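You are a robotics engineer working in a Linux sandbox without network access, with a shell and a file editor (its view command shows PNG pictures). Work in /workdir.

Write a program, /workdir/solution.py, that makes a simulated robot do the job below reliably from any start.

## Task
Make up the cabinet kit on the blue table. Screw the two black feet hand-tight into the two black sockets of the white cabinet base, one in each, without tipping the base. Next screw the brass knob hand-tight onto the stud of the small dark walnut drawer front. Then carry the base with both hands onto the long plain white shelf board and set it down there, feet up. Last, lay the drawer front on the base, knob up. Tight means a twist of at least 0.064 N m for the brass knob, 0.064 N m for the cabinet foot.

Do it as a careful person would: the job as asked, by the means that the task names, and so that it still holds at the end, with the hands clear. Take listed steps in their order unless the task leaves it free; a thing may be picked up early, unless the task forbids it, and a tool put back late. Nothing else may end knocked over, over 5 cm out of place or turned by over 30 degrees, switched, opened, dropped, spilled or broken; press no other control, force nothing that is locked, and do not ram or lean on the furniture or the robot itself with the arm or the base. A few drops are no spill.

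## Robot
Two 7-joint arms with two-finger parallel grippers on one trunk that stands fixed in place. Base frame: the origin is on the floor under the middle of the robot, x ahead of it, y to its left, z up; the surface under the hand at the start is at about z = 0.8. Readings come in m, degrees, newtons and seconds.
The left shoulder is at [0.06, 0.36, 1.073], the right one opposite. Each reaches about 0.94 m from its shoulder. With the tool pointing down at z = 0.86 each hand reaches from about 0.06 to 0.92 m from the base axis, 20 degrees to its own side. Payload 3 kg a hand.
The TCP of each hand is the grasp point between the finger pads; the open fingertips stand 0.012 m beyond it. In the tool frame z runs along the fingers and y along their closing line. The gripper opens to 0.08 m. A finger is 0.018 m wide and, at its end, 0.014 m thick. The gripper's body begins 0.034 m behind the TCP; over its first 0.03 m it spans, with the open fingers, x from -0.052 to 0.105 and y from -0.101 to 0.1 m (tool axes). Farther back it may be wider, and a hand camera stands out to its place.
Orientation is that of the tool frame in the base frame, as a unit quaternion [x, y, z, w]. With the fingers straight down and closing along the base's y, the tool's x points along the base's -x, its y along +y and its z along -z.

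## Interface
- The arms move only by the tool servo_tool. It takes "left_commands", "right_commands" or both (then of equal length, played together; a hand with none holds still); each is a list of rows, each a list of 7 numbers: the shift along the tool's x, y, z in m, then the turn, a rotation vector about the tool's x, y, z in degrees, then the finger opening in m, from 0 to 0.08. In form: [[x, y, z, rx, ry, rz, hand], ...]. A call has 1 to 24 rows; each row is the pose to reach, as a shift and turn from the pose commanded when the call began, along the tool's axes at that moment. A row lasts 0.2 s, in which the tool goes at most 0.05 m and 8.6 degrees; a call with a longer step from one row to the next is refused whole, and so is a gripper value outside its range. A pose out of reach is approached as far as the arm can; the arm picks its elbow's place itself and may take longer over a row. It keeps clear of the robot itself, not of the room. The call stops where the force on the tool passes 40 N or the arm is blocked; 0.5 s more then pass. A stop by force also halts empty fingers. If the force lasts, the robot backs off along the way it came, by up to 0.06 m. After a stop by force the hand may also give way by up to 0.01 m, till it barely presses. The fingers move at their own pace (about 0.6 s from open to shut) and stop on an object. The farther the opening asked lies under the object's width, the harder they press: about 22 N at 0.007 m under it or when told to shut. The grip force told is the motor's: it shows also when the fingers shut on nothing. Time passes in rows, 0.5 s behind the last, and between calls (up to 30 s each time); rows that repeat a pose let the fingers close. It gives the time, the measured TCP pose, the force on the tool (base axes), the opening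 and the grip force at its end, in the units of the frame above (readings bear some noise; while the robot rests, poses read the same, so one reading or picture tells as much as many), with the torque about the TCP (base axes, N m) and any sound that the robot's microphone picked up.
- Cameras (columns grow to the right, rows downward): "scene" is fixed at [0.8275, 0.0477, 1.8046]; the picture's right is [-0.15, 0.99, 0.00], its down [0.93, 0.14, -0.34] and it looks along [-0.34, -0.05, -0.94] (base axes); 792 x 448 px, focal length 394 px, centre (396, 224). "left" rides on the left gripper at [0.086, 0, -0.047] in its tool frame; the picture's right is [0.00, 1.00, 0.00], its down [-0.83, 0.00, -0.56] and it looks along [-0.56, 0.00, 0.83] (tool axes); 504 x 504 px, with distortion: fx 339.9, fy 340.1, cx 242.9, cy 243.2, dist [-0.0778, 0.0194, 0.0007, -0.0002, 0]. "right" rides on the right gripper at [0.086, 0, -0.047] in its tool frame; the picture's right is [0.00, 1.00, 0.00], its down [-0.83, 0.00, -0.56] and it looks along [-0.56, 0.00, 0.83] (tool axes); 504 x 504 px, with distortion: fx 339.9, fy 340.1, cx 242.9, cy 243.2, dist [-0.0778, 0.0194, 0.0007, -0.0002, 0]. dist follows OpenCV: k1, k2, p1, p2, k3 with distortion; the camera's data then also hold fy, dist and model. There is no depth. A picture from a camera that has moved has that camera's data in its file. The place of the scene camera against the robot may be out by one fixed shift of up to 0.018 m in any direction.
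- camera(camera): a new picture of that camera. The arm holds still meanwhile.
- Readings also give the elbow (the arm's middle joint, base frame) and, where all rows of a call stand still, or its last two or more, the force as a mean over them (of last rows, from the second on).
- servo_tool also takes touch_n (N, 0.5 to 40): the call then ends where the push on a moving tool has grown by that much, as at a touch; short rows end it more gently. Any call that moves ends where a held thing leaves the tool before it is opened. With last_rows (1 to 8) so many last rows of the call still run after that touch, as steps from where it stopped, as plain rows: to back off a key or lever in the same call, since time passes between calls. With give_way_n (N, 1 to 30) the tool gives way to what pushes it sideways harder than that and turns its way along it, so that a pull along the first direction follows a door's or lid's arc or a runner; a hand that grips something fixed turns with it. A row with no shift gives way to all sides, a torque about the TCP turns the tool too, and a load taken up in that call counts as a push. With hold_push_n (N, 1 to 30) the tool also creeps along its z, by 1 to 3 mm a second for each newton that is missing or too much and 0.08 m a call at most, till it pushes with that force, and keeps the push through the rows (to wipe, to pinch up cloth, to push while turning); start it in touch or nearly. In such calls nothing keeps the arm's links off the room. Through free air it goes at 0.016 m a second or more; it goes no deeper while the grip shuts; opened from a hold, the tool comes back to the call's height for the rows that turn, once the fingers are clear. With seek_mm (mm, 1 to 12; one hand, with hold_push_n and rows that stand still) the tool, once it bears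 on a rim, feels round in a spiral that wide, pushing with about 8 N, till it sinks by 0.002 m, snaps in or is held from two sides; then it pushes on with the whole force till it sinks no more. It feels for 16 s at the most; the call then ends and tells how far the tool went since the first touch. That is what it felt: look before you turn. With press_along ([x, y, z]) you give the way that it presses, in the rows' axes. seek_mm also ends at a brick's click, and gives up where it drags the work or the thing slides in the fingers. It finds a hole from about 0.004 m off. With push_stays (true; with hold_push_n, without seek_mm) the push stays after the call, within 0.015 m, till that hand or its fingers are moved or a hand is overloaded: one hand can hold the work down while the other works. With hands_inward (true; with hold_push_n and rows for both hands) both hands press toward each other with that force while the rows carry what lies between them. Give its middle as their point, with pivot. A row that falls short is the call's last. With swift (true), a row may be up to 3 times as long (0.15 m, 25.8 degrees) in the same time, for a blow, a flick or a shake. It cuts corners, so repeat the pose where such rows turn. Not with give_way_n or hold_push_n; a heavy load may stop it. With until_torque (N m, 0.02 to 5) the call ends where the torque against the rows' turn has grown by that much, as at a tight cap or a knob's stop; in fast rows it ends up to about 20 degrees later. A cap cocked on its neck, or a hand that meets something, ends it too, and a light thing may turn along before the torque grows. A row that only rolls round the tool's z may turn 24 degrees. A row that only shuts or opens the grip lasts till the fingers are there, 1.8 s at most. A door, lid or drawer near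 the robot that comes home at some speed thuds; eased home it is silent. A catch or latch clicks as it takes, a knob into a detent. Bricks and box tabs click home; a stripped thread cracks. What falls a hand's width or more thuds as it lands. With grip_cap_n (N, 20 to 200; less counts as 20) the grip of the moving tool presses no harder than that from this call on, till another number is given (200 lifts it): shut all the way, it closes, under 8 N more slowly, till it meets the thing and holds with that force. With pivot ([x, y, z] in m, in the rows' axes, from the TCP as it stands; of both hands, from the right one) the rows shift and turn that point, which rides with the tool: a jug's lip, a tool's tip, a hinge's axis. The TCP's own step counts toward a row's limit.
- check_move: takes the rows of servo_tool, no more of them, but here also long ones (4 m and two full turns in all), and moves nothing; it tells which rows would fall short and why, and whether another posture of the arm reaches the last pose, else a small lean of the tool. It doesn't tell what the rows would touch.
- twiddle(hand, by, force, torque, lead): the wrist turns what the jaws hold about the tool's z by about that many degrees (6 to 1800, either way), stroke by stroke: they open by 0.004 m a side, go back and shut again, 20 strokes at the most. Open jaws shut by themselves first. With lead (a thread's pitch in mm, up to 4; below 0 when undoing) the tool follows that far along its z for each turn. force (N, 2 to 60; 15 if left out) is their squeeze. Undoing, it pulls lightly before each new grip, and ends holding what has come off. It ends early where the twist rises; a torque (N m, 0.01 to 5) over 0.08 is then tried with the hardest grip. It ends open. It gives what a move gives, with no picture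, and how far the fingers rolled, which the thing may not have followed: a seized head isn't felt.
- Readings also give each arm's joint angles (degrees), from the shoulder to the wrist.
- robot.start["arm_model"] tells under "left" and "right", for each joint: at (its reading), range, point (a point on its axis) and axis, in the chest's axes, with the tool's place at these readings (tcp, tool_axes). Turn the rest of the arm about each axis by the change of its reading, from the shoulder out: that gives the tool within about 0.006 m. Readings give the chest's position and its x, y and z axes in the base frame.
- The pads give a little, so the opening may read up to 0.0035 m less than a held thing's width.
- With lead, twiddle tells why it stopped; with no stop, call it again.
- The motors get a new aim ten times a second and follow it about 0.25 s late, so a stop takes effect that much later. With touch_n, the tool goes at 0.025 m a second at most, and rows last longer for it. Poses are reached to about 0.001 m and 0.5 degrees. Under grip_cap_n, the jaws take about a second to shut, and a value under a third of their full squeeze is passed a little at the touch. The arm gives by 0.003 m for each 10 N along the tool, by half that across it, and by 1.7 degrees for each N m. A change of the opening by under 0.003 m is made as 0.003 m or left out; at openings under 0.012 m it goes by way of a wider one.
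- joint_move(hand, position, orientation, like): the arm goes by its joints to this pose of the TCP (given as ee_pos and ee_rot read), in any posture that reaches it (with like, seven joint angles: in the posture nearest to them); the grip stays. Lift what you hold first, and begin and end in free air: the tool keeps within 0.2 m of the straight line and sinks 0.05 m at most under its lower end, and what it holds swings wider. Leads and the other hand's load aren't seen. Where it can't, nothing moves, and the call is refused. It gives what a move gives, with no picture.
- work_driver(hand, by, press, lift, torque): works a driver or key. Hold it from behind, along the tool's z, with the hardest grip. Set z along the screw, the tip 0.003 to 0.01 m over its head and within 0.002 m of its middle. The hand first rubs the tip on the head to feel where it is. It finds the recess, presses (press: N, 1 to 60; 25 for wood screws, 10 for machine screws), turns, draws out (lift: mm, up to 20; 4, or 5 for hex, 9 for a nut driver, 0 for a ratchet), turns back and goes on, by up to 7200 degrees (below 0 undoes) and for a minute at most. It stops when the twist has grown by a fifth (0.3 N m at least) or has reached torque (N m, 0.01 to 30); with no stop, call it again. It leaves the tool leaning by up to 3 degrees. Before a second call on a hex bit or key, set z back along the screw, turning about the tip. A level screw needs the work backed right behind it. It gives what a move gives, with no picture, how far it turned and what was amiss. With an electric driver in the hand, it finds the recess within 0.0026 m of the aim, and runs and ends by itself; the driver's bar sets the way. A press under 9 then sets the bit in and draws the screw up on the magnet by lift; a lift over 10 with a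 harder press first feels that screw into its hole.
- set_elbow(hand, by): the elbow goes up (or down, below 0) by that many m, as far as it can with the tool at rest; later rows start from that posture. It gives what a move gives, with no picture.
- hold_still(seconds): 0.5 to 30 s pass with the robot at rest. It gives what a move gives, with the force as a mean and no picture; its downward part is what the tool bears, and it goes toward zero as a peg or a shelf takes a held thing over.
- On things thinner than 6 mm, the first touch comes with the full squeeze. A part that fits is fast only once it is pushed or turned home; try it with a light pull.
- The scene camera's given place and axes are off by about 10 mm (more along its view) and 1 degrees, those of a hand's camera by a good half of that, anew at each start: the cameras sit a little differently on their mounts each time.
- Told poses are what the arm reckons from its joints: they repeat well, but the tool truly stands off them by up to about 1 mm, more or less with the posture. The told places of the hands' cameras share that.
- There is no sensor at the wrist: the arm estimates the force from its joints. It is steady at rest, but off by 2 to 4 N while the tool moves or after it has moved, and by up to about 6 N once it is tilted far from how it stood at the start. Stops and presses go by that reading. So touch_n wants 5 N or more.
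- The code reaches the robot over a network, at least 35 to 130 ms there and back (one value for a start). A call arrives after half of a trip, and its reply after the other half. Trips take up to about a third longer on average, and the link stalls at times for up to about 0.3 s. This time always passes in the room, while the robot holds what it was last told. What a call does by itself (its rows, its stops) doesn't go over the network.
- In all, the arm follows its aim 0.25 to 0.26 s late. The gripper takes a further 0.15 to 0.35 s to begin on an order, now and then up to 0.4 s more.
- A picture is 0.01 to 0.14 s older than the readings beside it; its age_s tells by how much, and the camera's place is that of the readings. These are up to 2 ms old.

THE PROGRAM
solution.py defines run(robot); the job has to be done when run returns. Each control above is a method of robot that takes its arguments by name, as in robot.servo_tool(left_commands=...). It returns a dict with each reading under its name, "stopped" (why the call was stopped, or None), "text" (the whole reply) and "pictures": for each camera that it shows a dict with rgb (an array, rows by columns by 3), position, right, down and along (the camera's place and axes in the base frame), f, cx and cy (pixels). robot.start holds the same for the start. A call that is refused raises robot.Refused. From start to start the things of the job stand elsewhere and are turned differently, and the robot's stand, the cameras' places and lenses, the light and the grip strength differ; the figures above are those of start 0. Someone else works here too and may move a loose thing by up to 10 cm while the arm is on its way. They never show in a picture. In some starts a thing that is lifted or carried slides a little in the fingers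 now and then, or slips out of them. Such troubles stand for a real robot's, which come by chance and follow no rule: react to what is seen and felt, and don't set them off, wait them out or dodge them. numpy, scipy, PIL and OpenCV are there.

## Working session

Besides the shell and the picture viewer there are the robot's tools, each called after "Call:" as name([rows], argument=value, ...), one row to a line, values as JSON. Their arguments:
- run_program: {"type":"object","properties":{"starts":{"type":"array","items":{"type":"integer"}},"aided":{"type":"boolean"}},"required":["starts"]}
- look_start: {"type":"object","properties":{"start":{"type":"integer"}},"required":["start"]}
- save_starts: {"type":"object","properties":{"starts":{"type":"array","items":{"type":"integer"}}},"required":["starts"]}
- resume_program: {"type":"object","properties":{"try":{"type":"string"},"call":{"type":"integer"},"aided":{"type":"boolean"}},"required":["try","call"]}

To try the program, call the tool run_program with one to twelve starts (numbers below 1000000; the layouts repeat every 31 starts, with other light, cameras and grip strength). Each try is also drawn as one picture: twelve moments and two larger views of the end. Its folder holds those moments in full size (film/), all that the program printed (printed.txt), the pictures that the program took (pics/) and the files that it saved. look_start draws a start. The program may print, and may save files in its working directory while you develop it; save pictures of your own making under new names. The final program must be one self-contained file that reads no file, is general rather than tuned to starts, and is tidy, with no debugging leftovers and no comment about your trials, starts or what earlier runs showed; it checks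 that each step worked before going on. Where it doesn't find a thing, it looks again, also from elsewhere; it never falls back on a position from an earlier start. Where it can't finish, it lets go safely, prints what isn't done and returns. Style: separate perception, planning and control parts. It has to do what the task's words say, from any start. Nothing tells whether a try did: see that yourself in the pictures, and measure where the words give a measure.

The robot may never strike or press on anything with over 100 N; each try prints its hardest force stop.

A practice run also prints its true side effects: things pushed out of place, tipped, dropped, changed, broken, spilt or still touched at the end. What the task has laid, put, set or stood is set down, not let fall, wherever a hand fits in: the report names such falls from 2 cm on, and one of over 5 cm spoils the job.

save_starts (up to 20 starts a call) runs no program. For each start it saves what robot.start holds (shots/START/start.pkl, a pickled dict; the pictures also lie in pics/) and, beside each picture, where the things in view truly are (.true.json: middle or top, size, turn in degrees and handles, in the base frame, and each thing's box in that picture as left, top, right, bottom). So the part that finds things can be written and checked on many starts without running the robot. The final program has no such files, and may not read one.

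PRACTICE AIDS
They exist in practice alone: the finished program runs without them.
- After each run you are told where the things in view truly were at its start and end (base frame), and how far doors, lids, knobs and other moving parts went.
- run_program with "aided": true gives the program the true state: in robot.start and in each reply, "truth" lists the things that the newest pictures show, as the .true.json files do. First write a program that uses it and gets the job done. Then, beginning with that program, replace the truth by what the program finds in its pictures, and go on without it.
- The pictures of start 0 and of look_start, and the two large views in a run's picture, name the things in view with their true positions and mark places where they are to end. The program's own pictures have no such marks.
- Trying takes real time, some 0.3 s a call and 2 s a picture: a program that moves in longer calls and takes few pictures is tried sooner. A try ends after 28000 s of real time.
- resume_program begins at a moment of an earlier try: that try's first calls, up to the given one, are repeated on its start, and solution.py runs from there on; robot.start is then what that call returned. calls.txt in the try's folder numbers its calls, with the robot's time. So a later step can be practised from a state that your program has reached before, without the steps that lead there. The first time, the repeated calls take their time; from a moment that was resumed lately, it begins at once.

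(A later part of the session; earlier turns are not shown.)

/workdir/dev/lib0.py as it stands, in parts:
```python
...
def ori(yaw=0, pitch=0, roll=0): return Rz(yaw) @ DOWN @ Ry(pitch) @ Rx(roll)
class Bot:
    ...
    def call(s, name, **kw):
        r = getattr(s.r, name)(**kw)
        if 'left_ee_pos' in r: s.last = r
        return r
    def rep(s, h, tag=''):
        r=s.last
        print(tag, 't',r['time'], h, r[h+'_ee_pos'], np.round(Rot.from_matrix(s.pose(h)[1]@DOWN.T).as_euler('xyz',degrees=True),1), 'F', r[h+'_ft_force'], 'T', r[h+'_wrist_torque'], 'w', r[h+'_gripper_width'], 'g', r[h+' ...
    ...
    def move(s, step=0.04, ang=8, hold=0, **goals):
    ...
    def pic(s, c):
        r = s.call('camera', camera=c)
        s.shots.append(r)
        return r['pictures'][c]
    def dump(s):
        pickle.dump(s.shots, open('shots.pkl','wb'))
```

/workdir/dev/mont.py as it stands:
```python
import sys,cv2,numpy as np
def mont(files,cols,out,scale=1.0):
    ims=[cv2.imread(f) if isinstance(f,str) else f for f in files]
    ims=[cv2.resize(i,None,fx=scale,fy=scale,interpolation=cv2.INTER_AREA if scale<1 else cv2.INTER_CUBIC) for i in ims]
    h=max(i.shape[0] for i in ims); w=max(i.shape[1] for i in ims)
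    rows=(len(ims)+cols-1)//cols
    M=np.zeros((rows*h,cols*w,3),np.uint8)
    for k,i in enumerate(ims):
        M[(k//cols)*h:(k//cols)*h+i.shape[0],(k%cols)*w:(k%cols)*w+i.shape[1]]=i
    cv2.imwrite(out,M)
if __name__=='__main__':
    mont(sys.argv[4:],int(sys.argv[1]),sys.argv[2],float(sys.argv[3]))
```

Call:
run_program(starts=[0], aided=true)

```text
start 0: the program ran to its end; ended at 19 s after 19 calls; force stops 0; side effects: none; picture: runs/003_start0/film.png
truly, at the start (base frame, m): upturned cabinet base middle [0.7, 0.0, 0.815], turned -180.0 degrees; walnut drawer front middle [0.811, 0.272, 0.809], turned 175.0 degrees; white cabinet shelf middle [0.345, -0.072, 0.808], turned -89.0 degrees; meter power button middle [0.62, 0.415, 0.836], slid to -0.0 (shut 0.0, open 0.003); cabinet foot middle [0.63, -0.2, 0.839], turned 90.0 degrees; brass knob middle [0.65, 0.2, 0.814], turned 90.0 degrees; moisture meter middle [0.591, 0.415, 0.814], turned 90.0 degrees; cabinet foot middle [0.78, -0.2, 0.839], turned 90.0 degrees; driver direction slider middle [0.511, 0.566, 0.853], slid to 0.01 (shut 0.0, open 0.02); nail batten middle [0.34, 0.42, 0.819], turned 92.0 degrees; cordless driver battery middle [0.638, 0.57, 0.83], turned 90.0 degrees; cordless driver middle [0.53, 0.587, 0.83], turned 90.0 degrees; driver trigger middle [0.52, 0.605, 0.83], slid to -0.0 (shut 0.0, open 0.008); rubber mallet middle [0.255, 0.61, 0.829], turned -90.0 degrees
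truly, at the end (base frame, m): upturned cabinet base middle [0.7, 0.0, 0.815], turned -180.0 degrees; walnut drawer front middle [0.811, 0.272, 0.809], turned 175.0 degrees; white cabinet shelf middle [0.345, -0.072, 0.808], turned -89.0 degrees; cabinet foot middle [0.63, -0.2, 0.839], turned 90.0 degrees; cabinet foot middle [0.78, -0.2, 0.839], turned 90.0 degrees; brass knob middle [0.65, 0.2, 0.814], turned 90.0 degrees; meter power button middle [0.62, 0.415, 0.836], slid to -0.0 (shut 0.0, open 0.003); moisture meter middle [0.591, 0.415, 0.814], turned 90.0 degrees; first nail middle [0.342, 0.36, 0.854], slid to 0.0 (shut 0.0, open 0.02)
truly, parts that move: meter power button slides from 0 (shut) to 3 (open) mm: -0 at the start, -0 to -0 on the way, -0 at the end; driver direction slider slides from 0 (shut) to 20 (open) mm: 10 at the start, 10 to 10 on the way, 10 at the end; driver trigger slides from 0 (shut) to 8 (open) mm: -0 at the start, -0 to -0 on the way, -0 at the end; third castor fork turns from 0 (shut) to 360 (open) degrees: 0 at the start, 0 to 0 on the way, 0 at the end; third castor wheel turns from 0 (shut) to 360 (open) degrees: -0 at the start, -0 to -0 on the way, -0 at the end; first nail slides from 0 (shut) to 20 (open) mm: 0 at the start, 0 to 0 on the way, 0 at the end
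]
left_ee_rot: [0.0, 1.0, 0.0, 0.0]
left_ft_force: [0.3, -0.9, 1.0]
left_wrist_torque: [0.13, -0.18, -0.05]
left_gripper_width: 0.08
left_grip_force: 0.0
left_joint angles: [10.4, 23.3, 5.0, 113.7, -2.9, 43.1, 17.1]
left_elbow: [0.256, 0.317, 1.3311]
right_ee_pos: [0.6305, -0.2004, 0.9299]
right_ee_rot: [0.0, 1.0, -0.001, 0.0]
right_ft_force: [-0.3, 1.0, -0.8]
right_wrist_torque: [-0.1, 0.04, 0.03]
right_gripper_width: 0.08
right_grip_force: 0.0
right_joint angles: [10.4, 17.6, 5.4, 117.3, -2.4, 45.2, 17.2]
right_elbow: [0.23, -0.3208, 1.3491]
left joints allow a turn about the tool's z of: [260.0, -110.0]
right joints allow a turn about the tool's z of: [110.0, -260.0]
chest position: [0.0004, -0.0001, 1.0729]
chest axes: [[1.0, 0.0, -0.0002], [0.0, 1.0, 0.0], [0.0002, 0.0, 1.0]]
dict_keys(['stopped', 'text', 'time', 'left_ee_pos', 'left_ee_rot', 'left_ft_force', 'left_wrist_torque', 'left_gripper_width', 'left_grip_force', 'left_joint angles', 'left_elbow', 'right_ee_pos', 'right_ee_rot', 'right_ft_force', 'right_wrist_torque', 'right_gripper_width', 'right_grip_force', 'right_joint angles', 'right_elbow', "left joints allow a turn about the tool's z of", "right joints allow a turn about the tool's z of", 'chest position', 'chest axes', 'truth', 'pictures'])
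 t 3.4 left [0.6002, 0.2002, 0.8606] [ -0.  -24.8   0.1] F [-0.8, -0.7, 0.6] T [0.25, -0.17, 0.02] w 0.08 g 0.0 stop None
 t 3.4 right [0.5592, -0.1994, 0.8804] [  0.2 -25.2  -0.2] F [-0.7, -1.8, 0.5] T [0.22, 0.07, 0.17] w 0.08 g 0.0 stop None
 t 7.7 left [0.7805, 0.2721, 0.8704] [  0.  -25.2   0. ] F [0.3, -0.8, -1.2] T [0.15, -0.31, -0.01] w 0.08 g 0.0 stop None
 t 7.7 right [0.5705, -0.0004, 0.8905] [ -0.1 -25.    0. ] F [-0.3, -0.7, -1.3] T [-0.05, 0.12, -0.13] w 0.08 g 0.0 stop None
 t 9.4 left [0.8103, 0.2715, 0.8996] [ 0.  -0.1  0. ] F [-0.2, -1.7, 1.7] T [0.17, -0.13, -0.19] w 0.08 g 0.0 stop None
 t 9.4 right [0.6495, 0.0004, 0.9204] [ 0.4 14.8  0.5] F [0.4, 1.3, 0.7] T [-0.15, 0.12, 0.11] w 0.08 g 0.0 stop None
 t 16.1 left [0.5986, 0.1201, 1.0994] [ -0.6 -50.3 -89.7] F [0.2, 0.2, -0.2] T [0.13, 0.0, -0.07] w 0.08 g 0.0 stop None
 t 16.1 right [0.5998, -0.0996, 1.0498] [-0.1  0.1 -0.1] F [-1.9, 0.7, -0.5] T [-0.01, -0.19, 0.12] w 0.08 g 0.1 stop None
 t 19.1 left [0.5986, 0.1201, 1.0995] [ -0.4 -50.2 -89.9] F [0.3, 0.2, -0.3] T [0.12, 0.0, -0.07] w 0.08 g 0.1 stop None
 t 19.1 right [0.5996, -0.0996, 1.0496] [ 0.   0.3 90.2] F [-2.0, 0.8, 0.4] T [-0.09, -0.21, -0.1] w 0.08 g 0.0 stop None
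```

```bash
cd /workdir; ls runs/003_start0 runs/003_start0/pics runs/003_start0/film | tr '\n' ' '; cat runs/003_start0/calls.txt | cut -c1-200 | head -5; python3 dev/mont.py 4 dev/m.png 1 runs/003_start0/pics/0[0-9][0-9]_{left,right}.png
```

```text
runs/003_start0: calls.txt film film.png pics printed.txt shots.pkl solution.py  runs/003_start0/film: 00_0s.png 01_0s.png 02_6s.png 03_6s.png 04_6s.png 05_12s.png 06_12s.png 07_19s.png 08_19s.png 09_19s.png 10_19s.png 11_19s.png  runs/003_start0/pics: 000_left.json 000_left.png 000_right.json 000_right.png 000_scene.json 000_scene.png 002_left.json 002_left.png 003_right.json 003_right.png 005_left.json 005_left.png 006_right.json 006_right.png 011_left.json 011_left.png 012_right.json 012_right.png 014_left.json 014_left.png 015_right.json 015_right.png 019_left.json 019_left.png 022_left.json 022_left.png 1 1.7 s servo_tool
2 1.8 s camera
3 1.8 s camera
4 3.4 s servo_tool
5 3.5 s camera
```

View /workdir/dev/m.png

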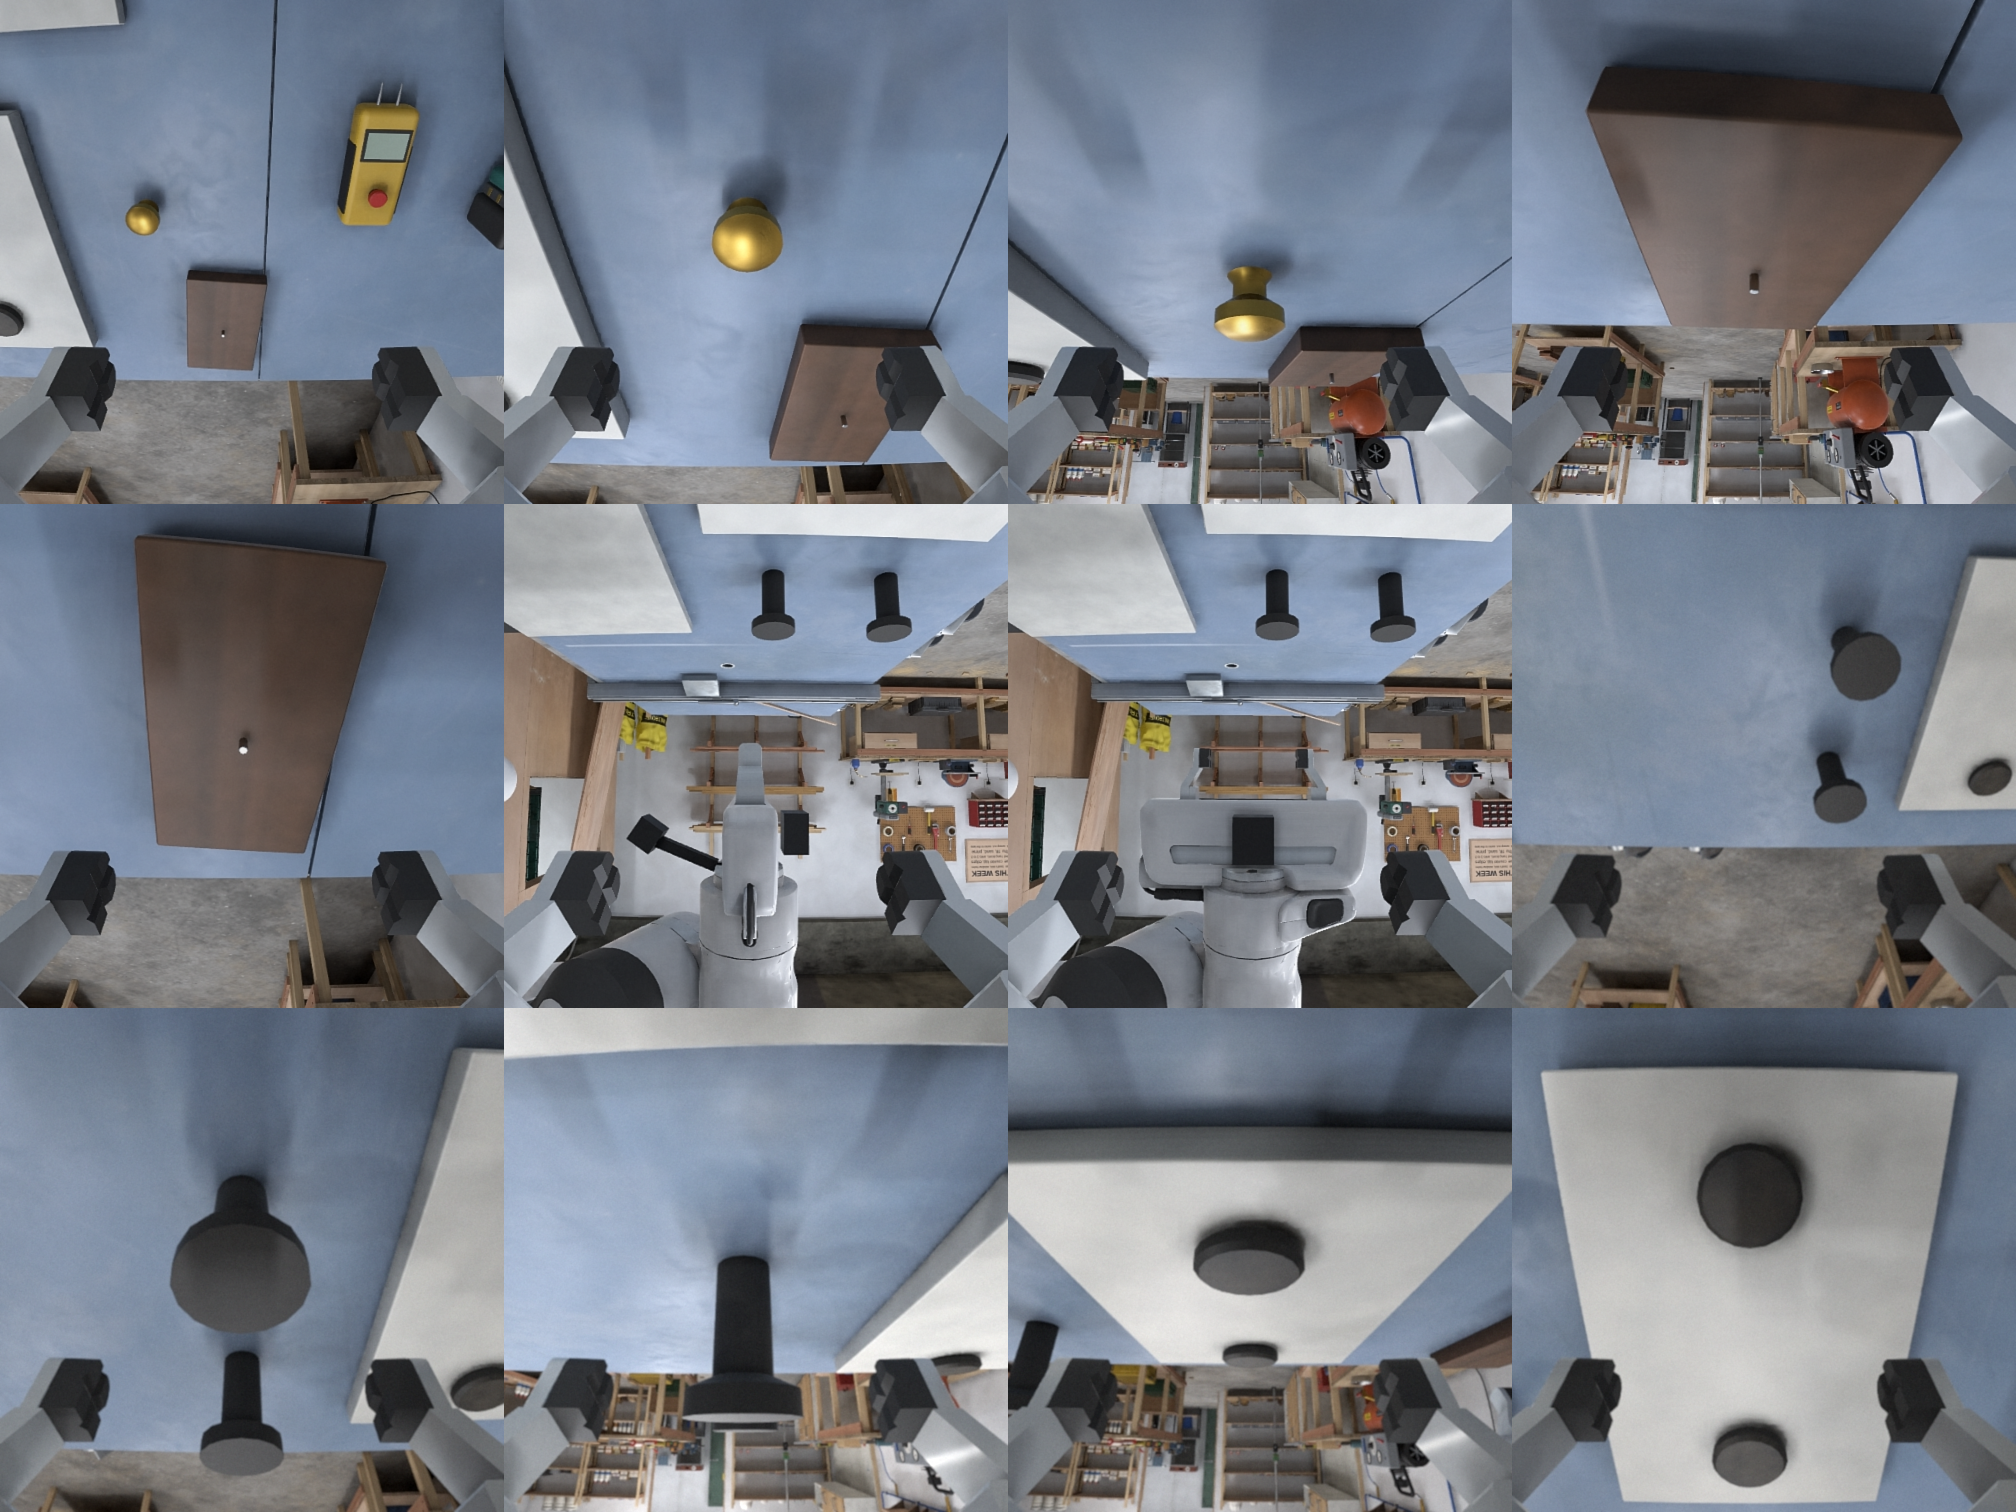

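```bash
cd /workdir; cat > dev/camlib.py <<'E'
import numpy as np, cv2, pickle
def K(p): return np.array([[p['f'],0,p['cx']],[0,p.get('fy',p['f']),p['cy']],[0,0,1.]])
def Rc(p): return np.array([p['right'],p['down'],p['along']]).T
def ray(p,u,v):
    d=np.array(p.get('dist',np.zeros(5)),float)
    x=cv2.undistortPoints(np.array([[[u,v]]],float),K(p),d)[0,0]
    r=Rc(p)@np.array([x[0],x[1],1]); return r/np.linalg.norm(r)
def hit(p,u,v,val,ax=2):
    r=ray(p,u,v); o=np.array(p['position']); return o+r*(val-o[ax])/r[ax]
E
python3 - <<'E'
import sys; sys.path.insert(0,'/workdir/dev')
from camlib import *
np.set_printoptions(precision=4,suppress=True)
S=pickle.load(open('/workdir/runs/003_start0/shots.pkl','rb'))
P=[list(s['pictures'].values())[0] for s in S]
print([list(s['pictures']) for s in S])
p=P[7]
print('base corners',hit(p,30,63,.83),hit(p,446,66,.83),hit(p,111,493,.83),hit(p,364,493,.83))
for z in (.84,.842,.844): print('sock',z,hit(p,238,191,z),hit(p,238,453,z),hit(p,186,191,z),hit(p,290,191,z))
p=P[5]
for z in (.84,.842,.844): print('sock side',z,hit(p,241,241,z),hit(p,241,286,z))
print(hit(p,241,212,.83))
p=P[3]
print('foot',hit(p,239,248,.8),hit(p,213,256,.63,0),hit(p,265,256,.63,0),hit(p,182,385,.63,0),hit(p,298,385,.63,0),hit(p,182,410,.63,0))
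p=P[2]
print('knob',[hit(p,u,v,.65,0) for u,v in [(219,272),(263,272),(225,283),(257,283),(225,295),(206,311),(277,311),(206,323),(277,323),(242,342)]])
p=P[4]
print('stud',[hit(p,u,v,.811,0) for u,v in [(238,274),(247,274),(242,291)]], hit(p,242,274,.818))
crops=[cv2.resize(P[i]['rgb'][y-s:y+s,x-s:x+s,::-1],(500,500),interpolation=cv2.INTER_CUBIC) for i,x,y,s in [(2,242,303,50),(4,242,283,25),(6,243,242,25),(7,238,187,70),(8,235,340,130),(9,245,340,130)]]
crops[3]=np.clip(crops[3].astype(float)*2.5,0,255).astype(np.uint8)
from mont import mont
mont(crops,3,'/workdir/dev/m.png')
E
```

```text
[['left'], ['right'], ['left'], ['right'], ['left'], ['right'], ['left'], ['right'], ['left'], ['left']]
base corners [ 0.5534 -0.0912  0.83  ] [0.5532 0.0884 0.83  ] [ 0.8223 -0.0907  0.83  ] [0.8225 0.0884 0.83  ]
sock 0.84 [ 0.6074 -0.0015  0.84  ] [ 0.7672 -0.0011  0.84  ] [ 0.6075 -0.0243  0.84  ] [0.6072 0.0213 0.84  ]
sock 0.842 [ 0.607  -0.0015  0.842 ] [ 0.7647 -0.0011  0.842 ] [ 0.6071 -0.024   0.842 ] [0.6068 0.021  0.842 ]
sock 0.844 [ 0.6066 -0.0015  0.844 ] [ 0.7621 -0.0011  0.844 ] [ 0.6067 -0.0236  0.844 ] [0.6065 0.0208 0.844 ]
sock side 0.84 [ 0.5681 -0.0014  0.84  ] [ 0.6043 -0.0015  0.84  ]
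sock side 0.842 [ 0.5648 -0.0013  0.842 ] [ 0.5997 -0.0014  0.842 ]
sock side 0.844 [ 0.5615 -0.0013  0.844 ] [ 0.5952 -0.0014  0.844 ]
[ 0.5658 -0.0014  0.83  ]
foot [ 0.6138 -0.2013  0.8   ] [ 0.63   -0.2161  0.7958] [ 0.63   -0.1868  0.7959] [ 0.63   -0.2279  0.8642] [ 0.63   -0.1738  0.8644] [ 0.63  -0.227  0.875]
knob [array([0.65  , 0.189 , 0.7959]), array([0.65  , 0.2102, 0.7958]), array([0.65  , 0.192 , 0.8017]), array([0.65  , 0.2072, 0.8016]), array([0.65  , 0.1922, 0.8077]), array([0.65  , 0.1837, 0.8155]), array([0.65  , 0.216 , 0.8155]), array([0.65  , 0.184 , 0.8211]), array([0.65  , 0.2157, 0.8211]), array([0.65  , 0.2001, 0.8296])]
stud [array([0.811 , 0.2703, 0.8164]), array([0.811 , 0.2741, 0.8164]), array([0.811, 0.272, 0.824])] [0.8076 0.272  0.818 ]
```

View /workdir/dev/m.png

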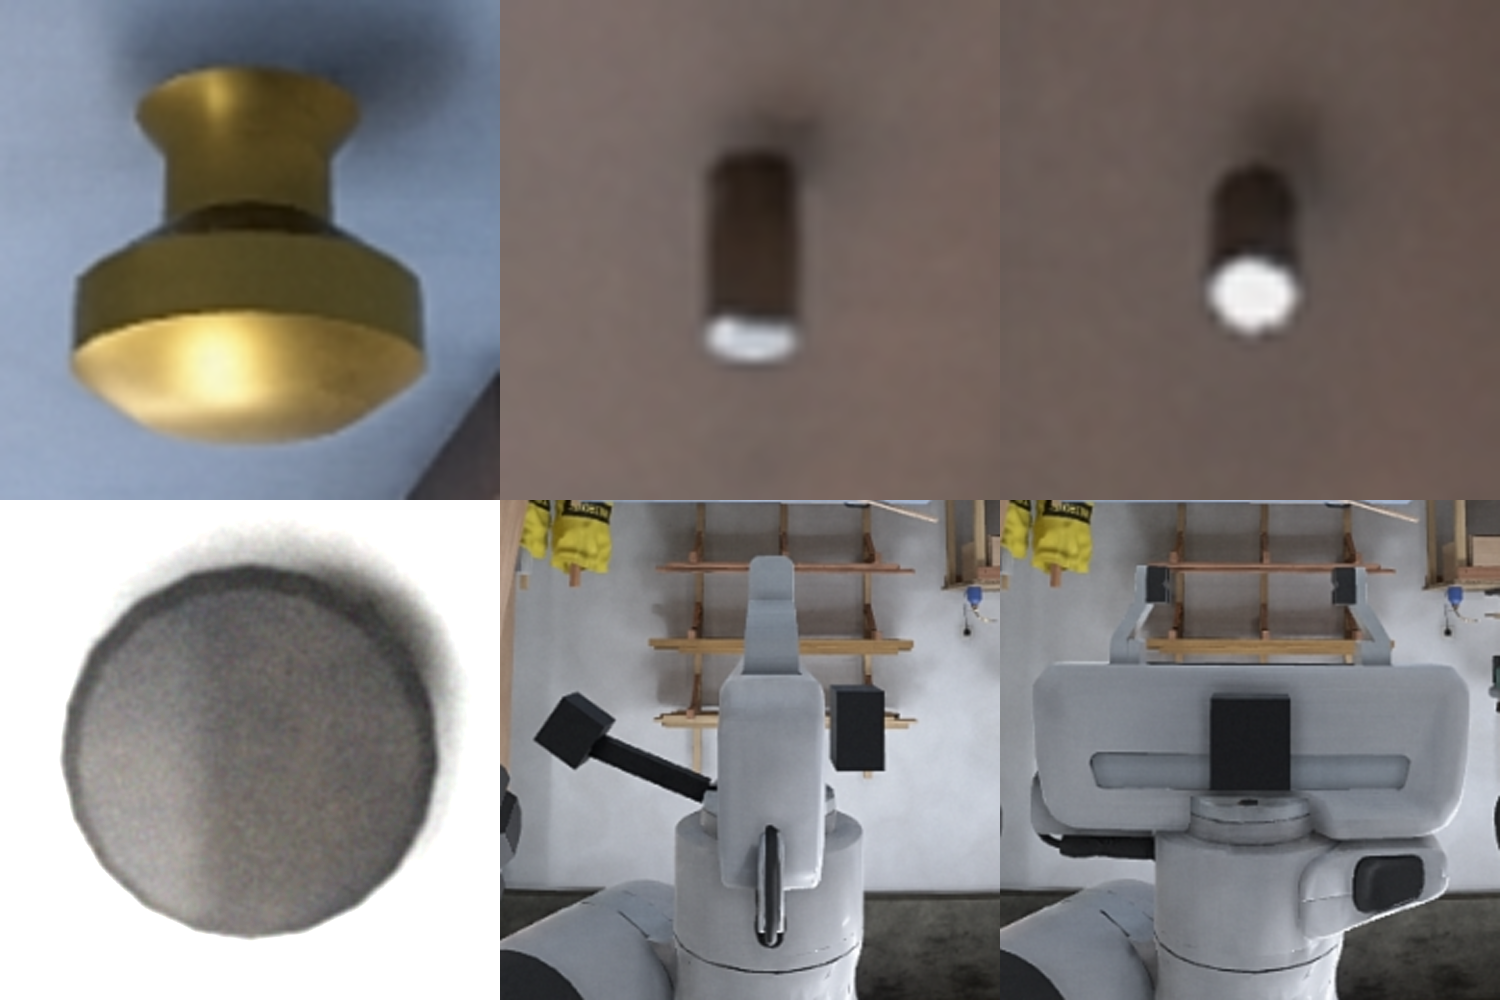

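```bash
cd /workdir; python3 - <<'E'
import sys; sys.path.insert(0,'/workdir/dev')
from camlib import *
np.set_printoptions(precision=4,suppress=True)
S=pickle.load(open('/workdir/runs/003_start0/shots.pkl','rb'))
P=[list(s['pictures'].values())[0] for s in S]
p=P[7]
print('base corners',hit(p,30,63,.818),hit(p,446,66,.818),hit(p,111,493,.818),hit(p,364,493,.818))
for z in (.83,): print('sock',z,hit(p,238,191,z),hit(p,238,453,z),hit(p,186,191,z),hit(p,290,191,z))
E
cat dev/lib0.py > solution.py; cat >> solution.py <<'E'
def tr(r,*names):
    for t in r.get('truth',[]):
        if any(n in t['name'] for n in names): print('   T',t['name'],t['centre'],t.get('yaw'),t.get('tilt'),t.get('foot_top_z'))
def extra(r):
    print('   X',[l for l in r['text'].split('\n') if not l.startswith(('left_','right_','chest','time','left joints','right joints'))])
def run(robot):
    b=Bot(robot)
    b.move(right=([0.63,-0.2,0.93],ori()))
    b.move(right=([0.63,-0.2,0.869],ori()),step=0.02); b.rep('right')
    r=b.move(right=([0.63,-0.2,0.869],ori(),0.0)); b.rep('right','grip'); extra(r)
    r=b.call('hold_still',seconds=0.5); b.rep('right','grip'); tr(r,'foot')
    b.pic('right')
    b.move(right=([0.63,-0.2,0.94],ori()),step=0.02); b.rep('right')
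    b.move(right=([0.61,0,0.94],ori()),left=([0.61,0.2,0.95],ori(-90,-30))); b.rep('right'); b.rep('left')
    b.move(right=([0.61,0,0.905],ori()),hold=2); b.rep('right')
    b.pic('right'); b.pic('left')
    r=b.move(right=([0.61,0,0.88],ori()),step=0.002,touch_n=6); b.rep('right','touch'); extra(r); tr(r,'foot','base')
    b.pic('left')
    r=b.call('servo_tool',right_commands=[[0,0,0,0,0,0,0]]*8,hold_push_n=8); b.rep('right','push'); extra(r); tr(r,'foot','base')
    r=b.call('servo_tool',right_commands=[[0,0,0,0,0,10*i,0] for i in range(1,10)],hold_push_n=8,until_torque=0.3); b.rep('right','turn'); extra(r); tr(r,'foot','base')
    b.pic('left')
    for i in range(3):
        r=b.call('twiddle',hand='right',by=360,force=15,torque=0.15,lead=2.0); b.rep('right','twid'); extra(r); print([k for k in r if 'left' not in k])
        b.pic('left'); tr(b.last,'foot','base')
    b.dump()
E
```

```text
base corners [ 0.5514 -0.0981  0.818 ] [0.5512 0.0952 0.818 ] [ 0.8408 -0.0976  0.818 ] [0.841  0.0951 0.818 ]
sock 0.83 [ 0.6093 -0.0015  0.83  ] [ 0.7799 -0.0011  0.83  ] [ 0.6094 -0.0259  0.83  ] [0.6091 0.0228 0.83  ]
```

Call:
run_program(starts=[0], aided=true)

```text
start 0: the program ran to its end; ended at 80 s after 21 calls; force stops 0; side effects: none; picture: runs/004_start0/film.png
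truly, at the start (base frame, m): upturned cabinet base middle [0.7, 0.0, 0.815], turned -180.0 degrees; walnut drawer front middle [0.811, 0.272, 0.809], turned 175.0 degrees; white cabinet shelf middle [0.345, -0.072, 0.808], turned -89.0 degrees; meter power button middle [0.62, 0.415, 0.836], slid to -0.0 (shut 0.0, open 0.003); cabinet foot middle [0.63, -0.2, 0.839], turned 90.0 degrees; brass knob middle [0.65, 0.2, 0.814], turned 90.0 degrees; moisture meter middle [0.591, 0.415, 0.814], turned 90.0 degrees; cabinet foot middle [0.78, -0.2, 0.839], turned 90.0 degrees; driver direction slider middle [0.511, 0.566, 0.853], slid to 0.01 (shut 0.0, open 0.02); nail batten middle [0.34, 0.42, 0.819], turned 92.0 degrees; cordless driver battery middle [0.638, 0.57, 0.83], turned 90.0 degrees; cordless driver middle [0.53, 0.587, 0.83], turned 90.0 degrees; driver trigger middle [0.52, 0.605, 0.83], slid to -0.0 (shut 0.0, open 0.008); rubber mallet middle [0.255, 0.61, 0.829], turned -90.0 degrees
truly, at the end (base frame, m): upturned cabinet base middle [0.698, -0.016, 0.815], turned 168.0 degrees; walnut drawer front middle [0.811, 0.272, 0.809], turned 175.0 degrees; white cabinet shelf middle [0.345, -0.072, 0.808], turned -89.0 degrees; cabinet foot middle [0.61, 0.002, 0.869], turned -113.0 degrees; brass knob middle [0.65, 0.2, 0.814], turned 90.0 degrees; meter power button middle [0.62, 0.415, 0.836], slid to -0.0 (shut 0.0, open 0.003); moisture meter middle [0.591, 0.415, 0.814], turned 90.0 degrees; cabinet foot middle [0.78, -0.2, 0.839], turned 90.0 degrees; nail batten middle [0.34, 0.42, 0.819], turned 92.0 degrees; cordless driver battery middle [0.638, 0.57, 0.83], turned 90.0 degrees; driver direction slider middle [0.511, 0.566, 0.853], slid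 to 0.01 (shut 0.0, open 0.02); cordless driver middle [0.53, 0.587, 0.83], turned 90.0 degrees; driver trigger middle [0.52, 0.605, 0.83], slid to -0.0 (shut 0.0, open 0.008)
truly, parts that move: meter power button slides from 0 (shut) to 3 (open) mm: -0 at the start, -0 to -0 on the way, -0 at the end; driver direction slider slides from 0 (shut) to 20 (open) mm: 10 at the start, 10 to 10 on the way, 10 at the end; driver trigger slides from 0 (shut) to 8 (open) mm: -0 at the start, -0 to -0 on the way, -0 at the end; third castor fork turns from 0 (shut) to 360 (open) degrees: 0 at the start, 0 to 0 on the way, 0 at the end; third castor wheel turns from 0 (shut) to 360 (open) degrees: -0 at the start, -0 to -0 on the way, -0 at the end
39] 90.0 0 [0.8, 0.878]
turn t 17.5 right [0.6106, 0.0022, 0.9029] [ -0.1  -0.2 -89.6] F [3.2, 3.0, 6.6] T [-0.39, 0.59, 0.11] w 0.056 g 22.1 stop None
   X []
   T upturned cabinet base [0.701, 0.001, 0.815] 180.0 0 [0.8, 0.83]
   T cabinet foot [0.611, 0.001, 0.873] 0.0 0 [0.834, 0.912]
   T cabinet foot [0.78, -0.2, 0.839] 90.0 0 [0.8, 0.878]
twid t 44.7 right [0.6103, 0.0022, 0.9004] [ -0.3   0.  -90. ] F [-0.7, 1.5, -0.6] T [-0.27, 0.13, 0.03] w 0.071 g 0.1 stop None
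   X ['fingers rolled: 360.0', 'strokes: 3']
['stopped', 'text', 'time', 'right_ee_pos', 'right_ee_rot', 'right_ft_force', 'right_mean force', 'right_wrist_torque', 'right_gripper_width', 'right_grip_force', 'right_joint angles', 'right_elbow', 'chest position', 'chest axes', 'fingers rolled', 'strokes', 'truth', 'pictures']
   T upturned cabinet base [0.701, 0.001, 0.815] 180.0 0 [0.8, 0.83]
   T cabinet foot [0.611, 0.001, 0.87] -1.0 0 [0.831, 0.909]
   T cabinet foot [0.78, -0.2, 0.839] 90.0 0 [0.8, 0.878]
twid t 67.9 right [0.6097, 0.0015, 0.8994] [ 0.3  0.1 37.7] F [-1.0, 0.5, -1.3] T [-0.11, 0.02, -0.11] w 0.0714 g 0.1 stop the twist at the wrist rose to the torque asked for
   X ['fingers rolled: 87.0', 'strokes: 3', 'stopped: the twist at the wrist rose to the torque asked for']
['stopped', 'text', 'time', 'right_ee_pos', 'right_ee_rot', 'right_ft_force', 'right_mean force', 'right_wrist_torque', 'right_gripper_width', 'right_grip_force', 'right_joint angles', 'right_elbow', 'chest position', 'chest axes', 'fingers rolled', 'strokes', 'truth', 'pictures']
   T upturned cabinet base [0.699, -0.011, 0.815] 172.0 0 [0.8, 0.83]
   T cabinet foot [0.61, 0.001, 0.869] -111.0 0 [0.83, 0.908]
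   T cabinet foot [0.78, -0.2, 0.839] 90.0 0 [0.8, 0.878]
twid t 79.5 right [0.6092, 0.002, 0.8989] [ 0.4  0.  31.8] F [-1.3, 0.8, 0.8] T [-0.11, -0.21, -0.01] w 0.0701 g 0.0 stop the twist at the wrist rose to the torque asked for
   X ['fingers rolled: 2.0', 'strokes: 2', 'stopped: the twist at the wrist rose to the torque asked for']
['stopped', 'text', 'time', 'right_ee_pos', 'right_ee_rot', 'right_ft_force', 'right_mean force', 'right_wrist_torque', 'right_gripper_width', 'right_grip_force', 'right_joint angles', 'right_elbow', 'chest position', 'chest axes', 'fingers rolled', 'strokes', 'truth', 'pictures']
   T upturned cabinet base [0.698, -0.016, 0.815] 168.0 0 [0.8, 0.83]
   T cabinet foot [0.61, 0.002, 0.869] -113.0 0 [0.83, 0.908]
   T cabinet foot [0.78, -0.2, 0.839] 90.0 0 [0.8, 0.878]
```

```bash
cd /workdir; head -22 runs/004_start0/printed.txt; python3 dev/mont.py 3 dev/m.png 0.8 $(ls runs/004_start0/pics/0*.png | grep -v 000_ | head -6)
```

```text
 t 2.9 right [0.6302, -0.2002, 0.8694] [0.  0.  0.1] F [-1.1, 0.7, 0.7] T [-0.23, -0.13, 0.18] w 0.08 g 0.1 stop None
grip t 4.7 right [0.63, -0.1997, 0.8688] [-0.1  0.   0.1] F [-1.6, -0.1, 0.2] T [-0.12, -0.12, 0.22] w 0.056 g 21.6 stop None
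   X []
grip t 5.7 right [0.63, -0.1997, 0.8688] [-0.1  0.   0.1] F [-1.5, -0.1, 0.2] T [-0.11, -0.14, 0.21] w 0.056 g 22.0 stop None
   T cabinet foot [0.63, -0.2, 0.839] 91.0 0 [0.8, 0.878]
   T cabinet foot [0.78, -0.2, 0.839] 90.0 0 [0.8, 0.878]
 t 7.3 right [0.6299, -0.2003, 0.9395] [ 0.   0.  -0.3] F [-0.9, -0.5, 0.1] T [-0.02, -0.06, -0.11] w 0.056 g 21.8 stop None
 t 10.2 right [0.61, -0.0009, 0.9405] [ 0.3  0.1 -0.1] F [0.4, -0.7, -0.7] T [-0.06, 0.17, 0.05] w 0.056 g 21.7 stop None
 t 10.2 left [0.6099, 0.1994, 0.9501] [  0.4 -30.1 -90.4] F [-0.7, -1.2, 0.5] T [0.06, -0.01, 0.13] w 0.08 g 0.0 stop None
 t 11.6 right [0.6104, 0.0008, 0.9057] [-0.1 -0.  -0.1] F [-0.6, 1.0, -0.8] T [-0.08, -0.04, -0.02] w 0.056 g 21.8 stop None
touch t 12.9 right [0.61, 0.0009, 0.904] [-0.1 -0.  -0.1] F [-1.2, 0.9, 0.7] T [-0.07, -0.02, 0.06] w 0.056 g 21.8 stop stopped in row 3 (right hand): the force on the tool changed by as much as was asked; the commanded pose now lies on the row's line, as far along as the tool got
   X ["stopped in row 3 (right hand): the force on the tool changed by as much as was asked; the commanded pose now lies on the row's line, as far along as the tool got"]
   T upturned cabinet base [0.7, 0.001, 0.815] 180.0 0 [0.8, 0.83]
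   T cabinet foot [0.611, 0.001, 0.874] 89.0 1 [0.834, 0.914]
   T cabinet foot [0.78, -0.2, 0.839] 90.0 0 [0.8, 0.878]
push t 15.1 right [0.6099, 0.0011, 0.9039] [-0.3 -0.1 -0.1] F [-3.9, -1.1, 8.0] T [-0.21, -0.01, 0.09] w 0.056 g 22.0 stop None
   X []
   T upturned cabinet base [0.7, 0.001, 0.815] 180.0 0 [0.8, 0.83]
   T cabinet foot [0.611, 0.001, 0.874] 89.0 1 [0.834, 0.913]
   T cabinet foot [0.78, -0.2, 0.839] 90.0 0 [0.8, 0.878]
turn t 17.5 right [0.6106, 0.0022, 0.9029] [ -0.1  -0.2 -89.6] F [3.2, 3.0, 6.6] T [-0.39, 0.59, 0.11] w 0.056 g 22.1 stop None
   X []
```

View /workdir/dev/m.png

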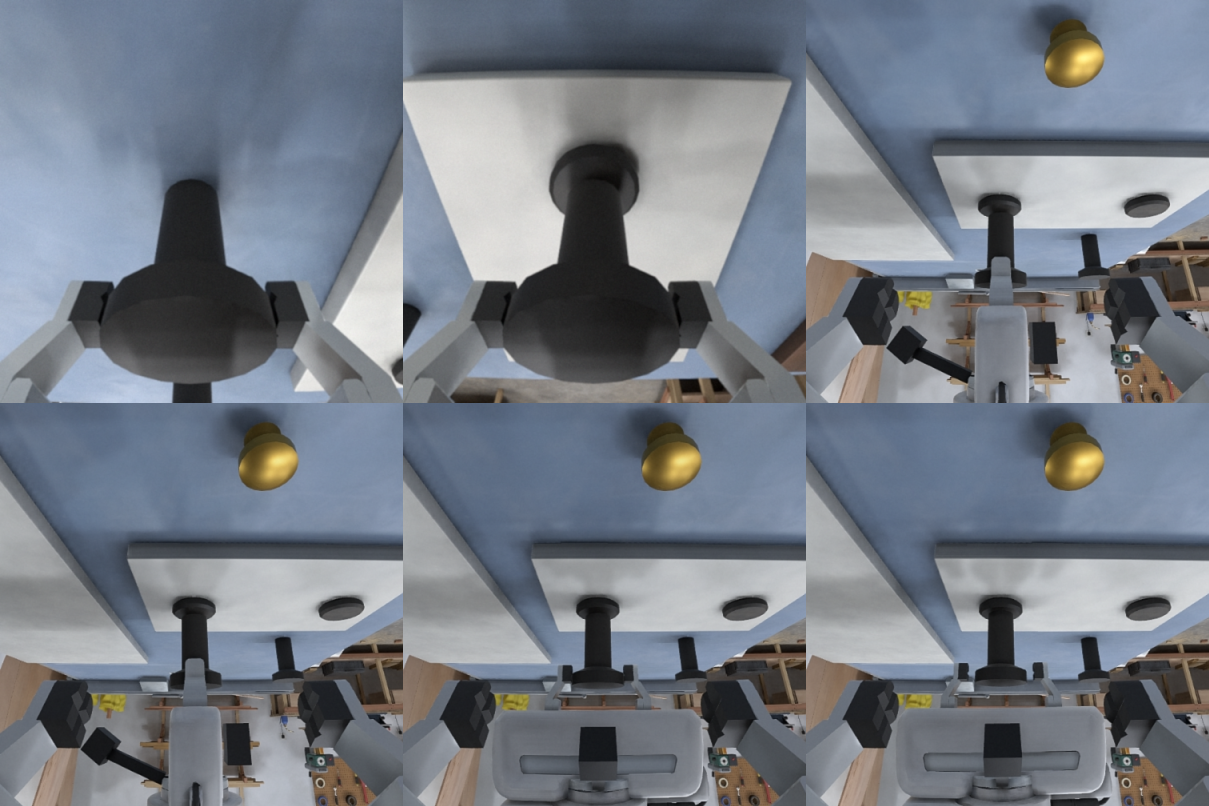

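```bash
cd /workdir; cat >> dev/lib0.py <<'E'
def tr(r,*names):
    print('   T',' | '.join(f"{t['name'].split()[-1]} {t['centre']} {t.get('yaw')} {t.get('tilt')} {t.get('foot_top_z')}" for t in r.get('truth',[]) if any(n in t['name'] for n in names)))
def extra(r):
    x=[l for l in r['text'].split('\n') if not l.startswith(('left_','right_','chest','time','left joints','right joints','stopped'))]
    if x: print('   X',x)
def true(r,name):
    return [t for t in r['truth'] if name in t['name']]
E
cat dev/lib0.py > solution.py; cat >> solution.py <<'E'
def run(robot):
    b=Bot(robot)
    b.move(right=([0.63,-0.2,0.93],ori()),left=([0.65,0.2,0.87],ori()))
    b.move(right=([0.63,-0.2,0.870],ori()),left=([0.65,0.2,0.819],ori()),step=0.02)
    b.move(right=([0.63,-0.2,0.870],ori(),0.0),left=([0.65,0.2,0.819],ori(),0.0)); b.rep('left','grip')
    b.pic('left')
    b.move(right=([0.63,-0.2,0.92],ori()),left=([0.65,0.2,0.86],ori()),step=0.02)
    b.move(right=([0.61,0,0.92],ori()),left=([0.811,0.272,0.86],ori()))
    b.pic('left')
    for h,c,z1,z0,offs in (('right',[0.61,0],0.915,0.89,[20,12,8,6,4,3,2,0]),('left',[0.811,0.272],0.855,0.83,[16,9,6,4,3,2,1,0])):
        for o in offs:
            xy=[c[0],c[1]+o/1000]
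            b.move(**{h:([*xy,z1],ori())},hold=1)
            b.move(**{h:([*xy,z1],ori())},hold=1)
            r=b.move(**{h:([*xy,z0],ori())},step=0.002,touch_n=6); p1=r[h+'_ee_pos']; extra(r)
            r=b.call('servo_tool',**{h+'_commands':[[0,0,0,0,0,0,0]]*6},hold_push_n=8); print(o,p1,r[h+'_ee_pos'],r[h+'_ft_force']); extra(r)
            t=min(true(r,'foot' if h=='right' else 'knob'),key=lambda t:abs(t['centre'][1]-c[1])); print('     ',t['centre'],t['tilt'],t['foot_top_z'])
            if o: 
                r=b.move(**{h:([*xy,z1],ori())},step=0.004); extra(r)
                if r['stopped']: b.rep(h,'up')
    b.pic('left')
    r=b.call('servo_tool',left_commands=[[0,0,0,0,0,10*i,0] for i in range(1,10)],hold_push_n=8,until_torque=0.3); b.rep('left','turn'); extra(r); tr(r,'knob','drawer')
    for i in range(4):
        r=b.call('twiddle',hand='left',by=360,force=15,torque=0.08,lead=1.0); b.rep('left','twid'); extra(r); tr(r,'knob','drawer')
        if r['stopped']: break
    b.dump()
E
```

```text
(no output)
```

Call:
run_program(starts=[0], aided=true)

```text
start 0: the program ran to its end; ended at 223 s after 89 calls; force stops 0; side effects: cabinet foot tipped; picture: runs/005_start0/film.png
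truly, at the start (base frame, m): upturned cabinet base middle [0.7, 0.0, 0.815], turned -180.0 degrees; walnut drawer front middle [0.811, 0.272, 0.809], turned 175.0 degrees; white cabinet shelf middle [0.345, -0.072, 0.808], turned -89.0 degrees; meter power button middle [0.62, 0.415, 0.836], slid to -0.0 (shut 0.0, open 0.003); cabinet foot middle [0.63, -0.2, 0.839], turned 90.0 degrees; brass knob middle [0.65, 0.2, 0.814], turned 90.0 degrees; moisture meter middle [0.591, 0.415, 0.814], turned 90.0 degrees; cabinet foot middle [0.78, -0.2, 0.839], turned 90.0 degrees; driver direction slider middle [0.511, 0.566, 0.853], slid to 0.01 (shut 0.0, open 0.02); nail batten middle [0.34, 0.42, 0.819], turned 92.0 degrees; cordless driver battery middle [0.638, 0.57, 0.83], turned 90.0 degrees; cordless driver middle [0.53, 0.587, 0.83], turned 90.0 degrees; driver trigger middle [0.52, 0.605, 0.83], slid to -0.0 (shut 0.0, open 0.008); rubber mallet middle [0.255, 0.61, 0.829], turned -90.0 degrees
truly, at the end (base frame, m): upturned cabinet base middle [0.7, 0.0, 0.815], turned -180.0 degrees; walnut drawer front middle [0.81, 0.271, 0.809], turned 60.0 degrees; white cabinet shelf middle [0.345, -0.072, 0.808], turned -89.0 degrees; brass knob middle [0.81, 0.271, 0.833], turned 159.0 degrees; cabinet foot middle [0.631, -0.165, 0.822], turned 89.0 degrees; meter power button middle [0.62, 0.415, 0.836], slid to -0.0 (shut 0.0, open 0.003); moisture meter middle [0.591, 0.415, 0.814], turned 90.0 degrees; cabinet foot middle [0.78, -0.2, 0.839], turned 90.0 degrees; cordless driver battery middle [0.638, 0.57, 0.83], turned 90.0 degrees; driver direction slider middle [0.511, 0.566, 0.853], slid to 0.01 (shut 0.0, open 0.02); cordless driver middle [0.53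, 0.587, 0.83], turned 90.0 degrees; driver trigger middle [0.52, 0.605, 0.83], slid to -0.0 (shut 0.0, open 0.008)
truly, parts that move: meter power button slides from 0 (shut) to 3 (open) mm: -0 at the start, -0 to -0 on the way, -0 at the end; driver direction slider slides from 0 (shut) to 20 (open) mm: 10 at the start, 10 to 10 on the way, 10 at the end; driver trigger slides from 0 (shut) to 8 (open) mm: -0 at the start, -0 to -0 on the way, -0 at the end; third castor fork turns from 0 (shut) to 360 (open) degrees: 0 at the start, 0 to 0 on the way, 0 at the end; third castor wheel turns from 0 (shut) to 360 (open) degrees: -0 at the start, -0 to -0 on the way, -0 at the end
98] [-0.9, -0.9, 1.5]
      [0.631, -0.165, 0.822] 79 [0.787, 0.857]
8 [0.6102, 0.0082, 0.8899] [0.6105, 0.0084, 0.8809] [-1.2, 0.6, 1.5]
      [0.631, -0.165, 0.822] 79 [0.787, 0.857]
6 [0.6093, 0.0059, 0.8907] [0.6095, 0.0059, 0.8803] [0.1, 0.2, 1.6]
      [0.631, -0.165, 0.822] 79 [0.787, 0.857]
4 [0.6099, 0.0039, 0.8897] [0.6099, 0.0037, 0.876] [0.2, 2.6, 1.0]
      [0.631, -0.165, 0.822] 79 [0.787, 0.857]
3 [0.61, 0.0033, 0.8904] [0.6099, 0.0033, 0.8791] [-0.9, 0.8, 1.6]
      [0.631, -0.165, 0.822] 79 [0.787, 0.857]
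2 [0.6096, 0.0022, 0.8898] [0.6099, 0.0013, 0.8777] [-1.2, 0.1, 1.2]
      [0.631, -0.165, 0.822] 79 [0.787, 0.857]
0 [0.6101, 0.0004, 0.8907] [0.6101, 0.0002, 0.8788] [-2.1, 1.4, 2.8]
      [0.631, -0.165, 0.822] 79 [0.787, 0.857]
16 [0.812, 0.288, 0.8373] [0.8122, 0.288, 0.8372] [-2.2, -1.4, 8.4]
      [0.812, 0.289, 0.832] 0 [0.818, 0.847]
9 [0.8114, 0.281, 0.8372] [0.8118, 0.2809, 0.8372] [-1.9, -1.6, 7.0]
      [0.812, 0.282, 0.832] 0 [0.818, 0.847]
6 [0.8112, 0.2779, 0.8372] [0.8112, 0.2778, 0.8371] [-2.5, -0.1, 7.4]
      [0.811, 0.279, 0.833] 0 [0.818, 0.847]
4 [0.8111, 0.2761, 0.8371] [0.8112, 0.2761, 0.8371] [0.8, -1.1, 6.5]
      [0.811, 0.277, 0.832] 0 [0.818, 0.847]
3 [0.811, 0.2749, 0.837] [0.811, 0.2749, 0.837] [-0.5, -2.0, 7.7]
      [0.811, 0.276, 0.833] 0 [0.818, 0.847]
2 [0.8113, 0.2743, 0.8371] [0.8118, 0.2742, 0.8371] [1.0, -2.0, 7.7]
      [0.812, 0.275, 0.833] 0 [0.818, 0.847]
1 [0.8112, 0.2733, 0.8372] [0.8113, 0.2733, 0.8372] [-1.1, -1.2, 7.5]
      [0.811, 0.274, 0.833] 0 [0.818, 0.847]
0 [0.8112, 0.2716, 0.8401] [0.8114, 0.2716, 0.8401] [-2.7, -4.0, 7.2]
      [0.811, 0.272, 0.835] 0 [0.821, 0.85]
turn t 144.8 left [0.8114, 0.2717, 0.8396] [  0.4   0.1 -90. ] F [-0.3, -1.2, 9.7] T [0.1, -0.02, 0.09] w 0.032 g 21.8 stop None
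   T front [0.811, 0.272, 0.809] 175.0 0 [0.8, 0.818] | knob [0.811, 0.272, 0.835] 0.0 0 [0.82, 0.85]
twid t 176.0 left [0.8107, 0.2716, 0.8381] [  0.3   0.6 -89.8] F [-0.1, -2.0, -1.8] T [0.38, 0.0, -0.12] w 0.049 g 0.1 stop None
   X ['fingers rolled: 360.0', 'strokes: 4']
   T front [0.81, 0.272, 0.809] 165.0 0 [0.8, 0.818] | knob [0.81, 0.272, 0.833] 0.0 0 [0.819, 0.848]
twid t 222.7 left [0.8106, 0.2699, 0.8375] [  1.    0.8 -51.8] F [0.2, -1.2, 0.6] T [0.2, -0.07, 0.02] w 0.0496 g 0.3 stop the twist at the wrist rose to the torque asked for
   X ['fingers rolled: 196.0', 'strokes: 7']
   T front [0.81, 0.271, 0.809] 60.0 0 [0.8, 0.818] | knob [0.81, 0.271, 0.833] 159.0 0 [0.818, 0.847]
```

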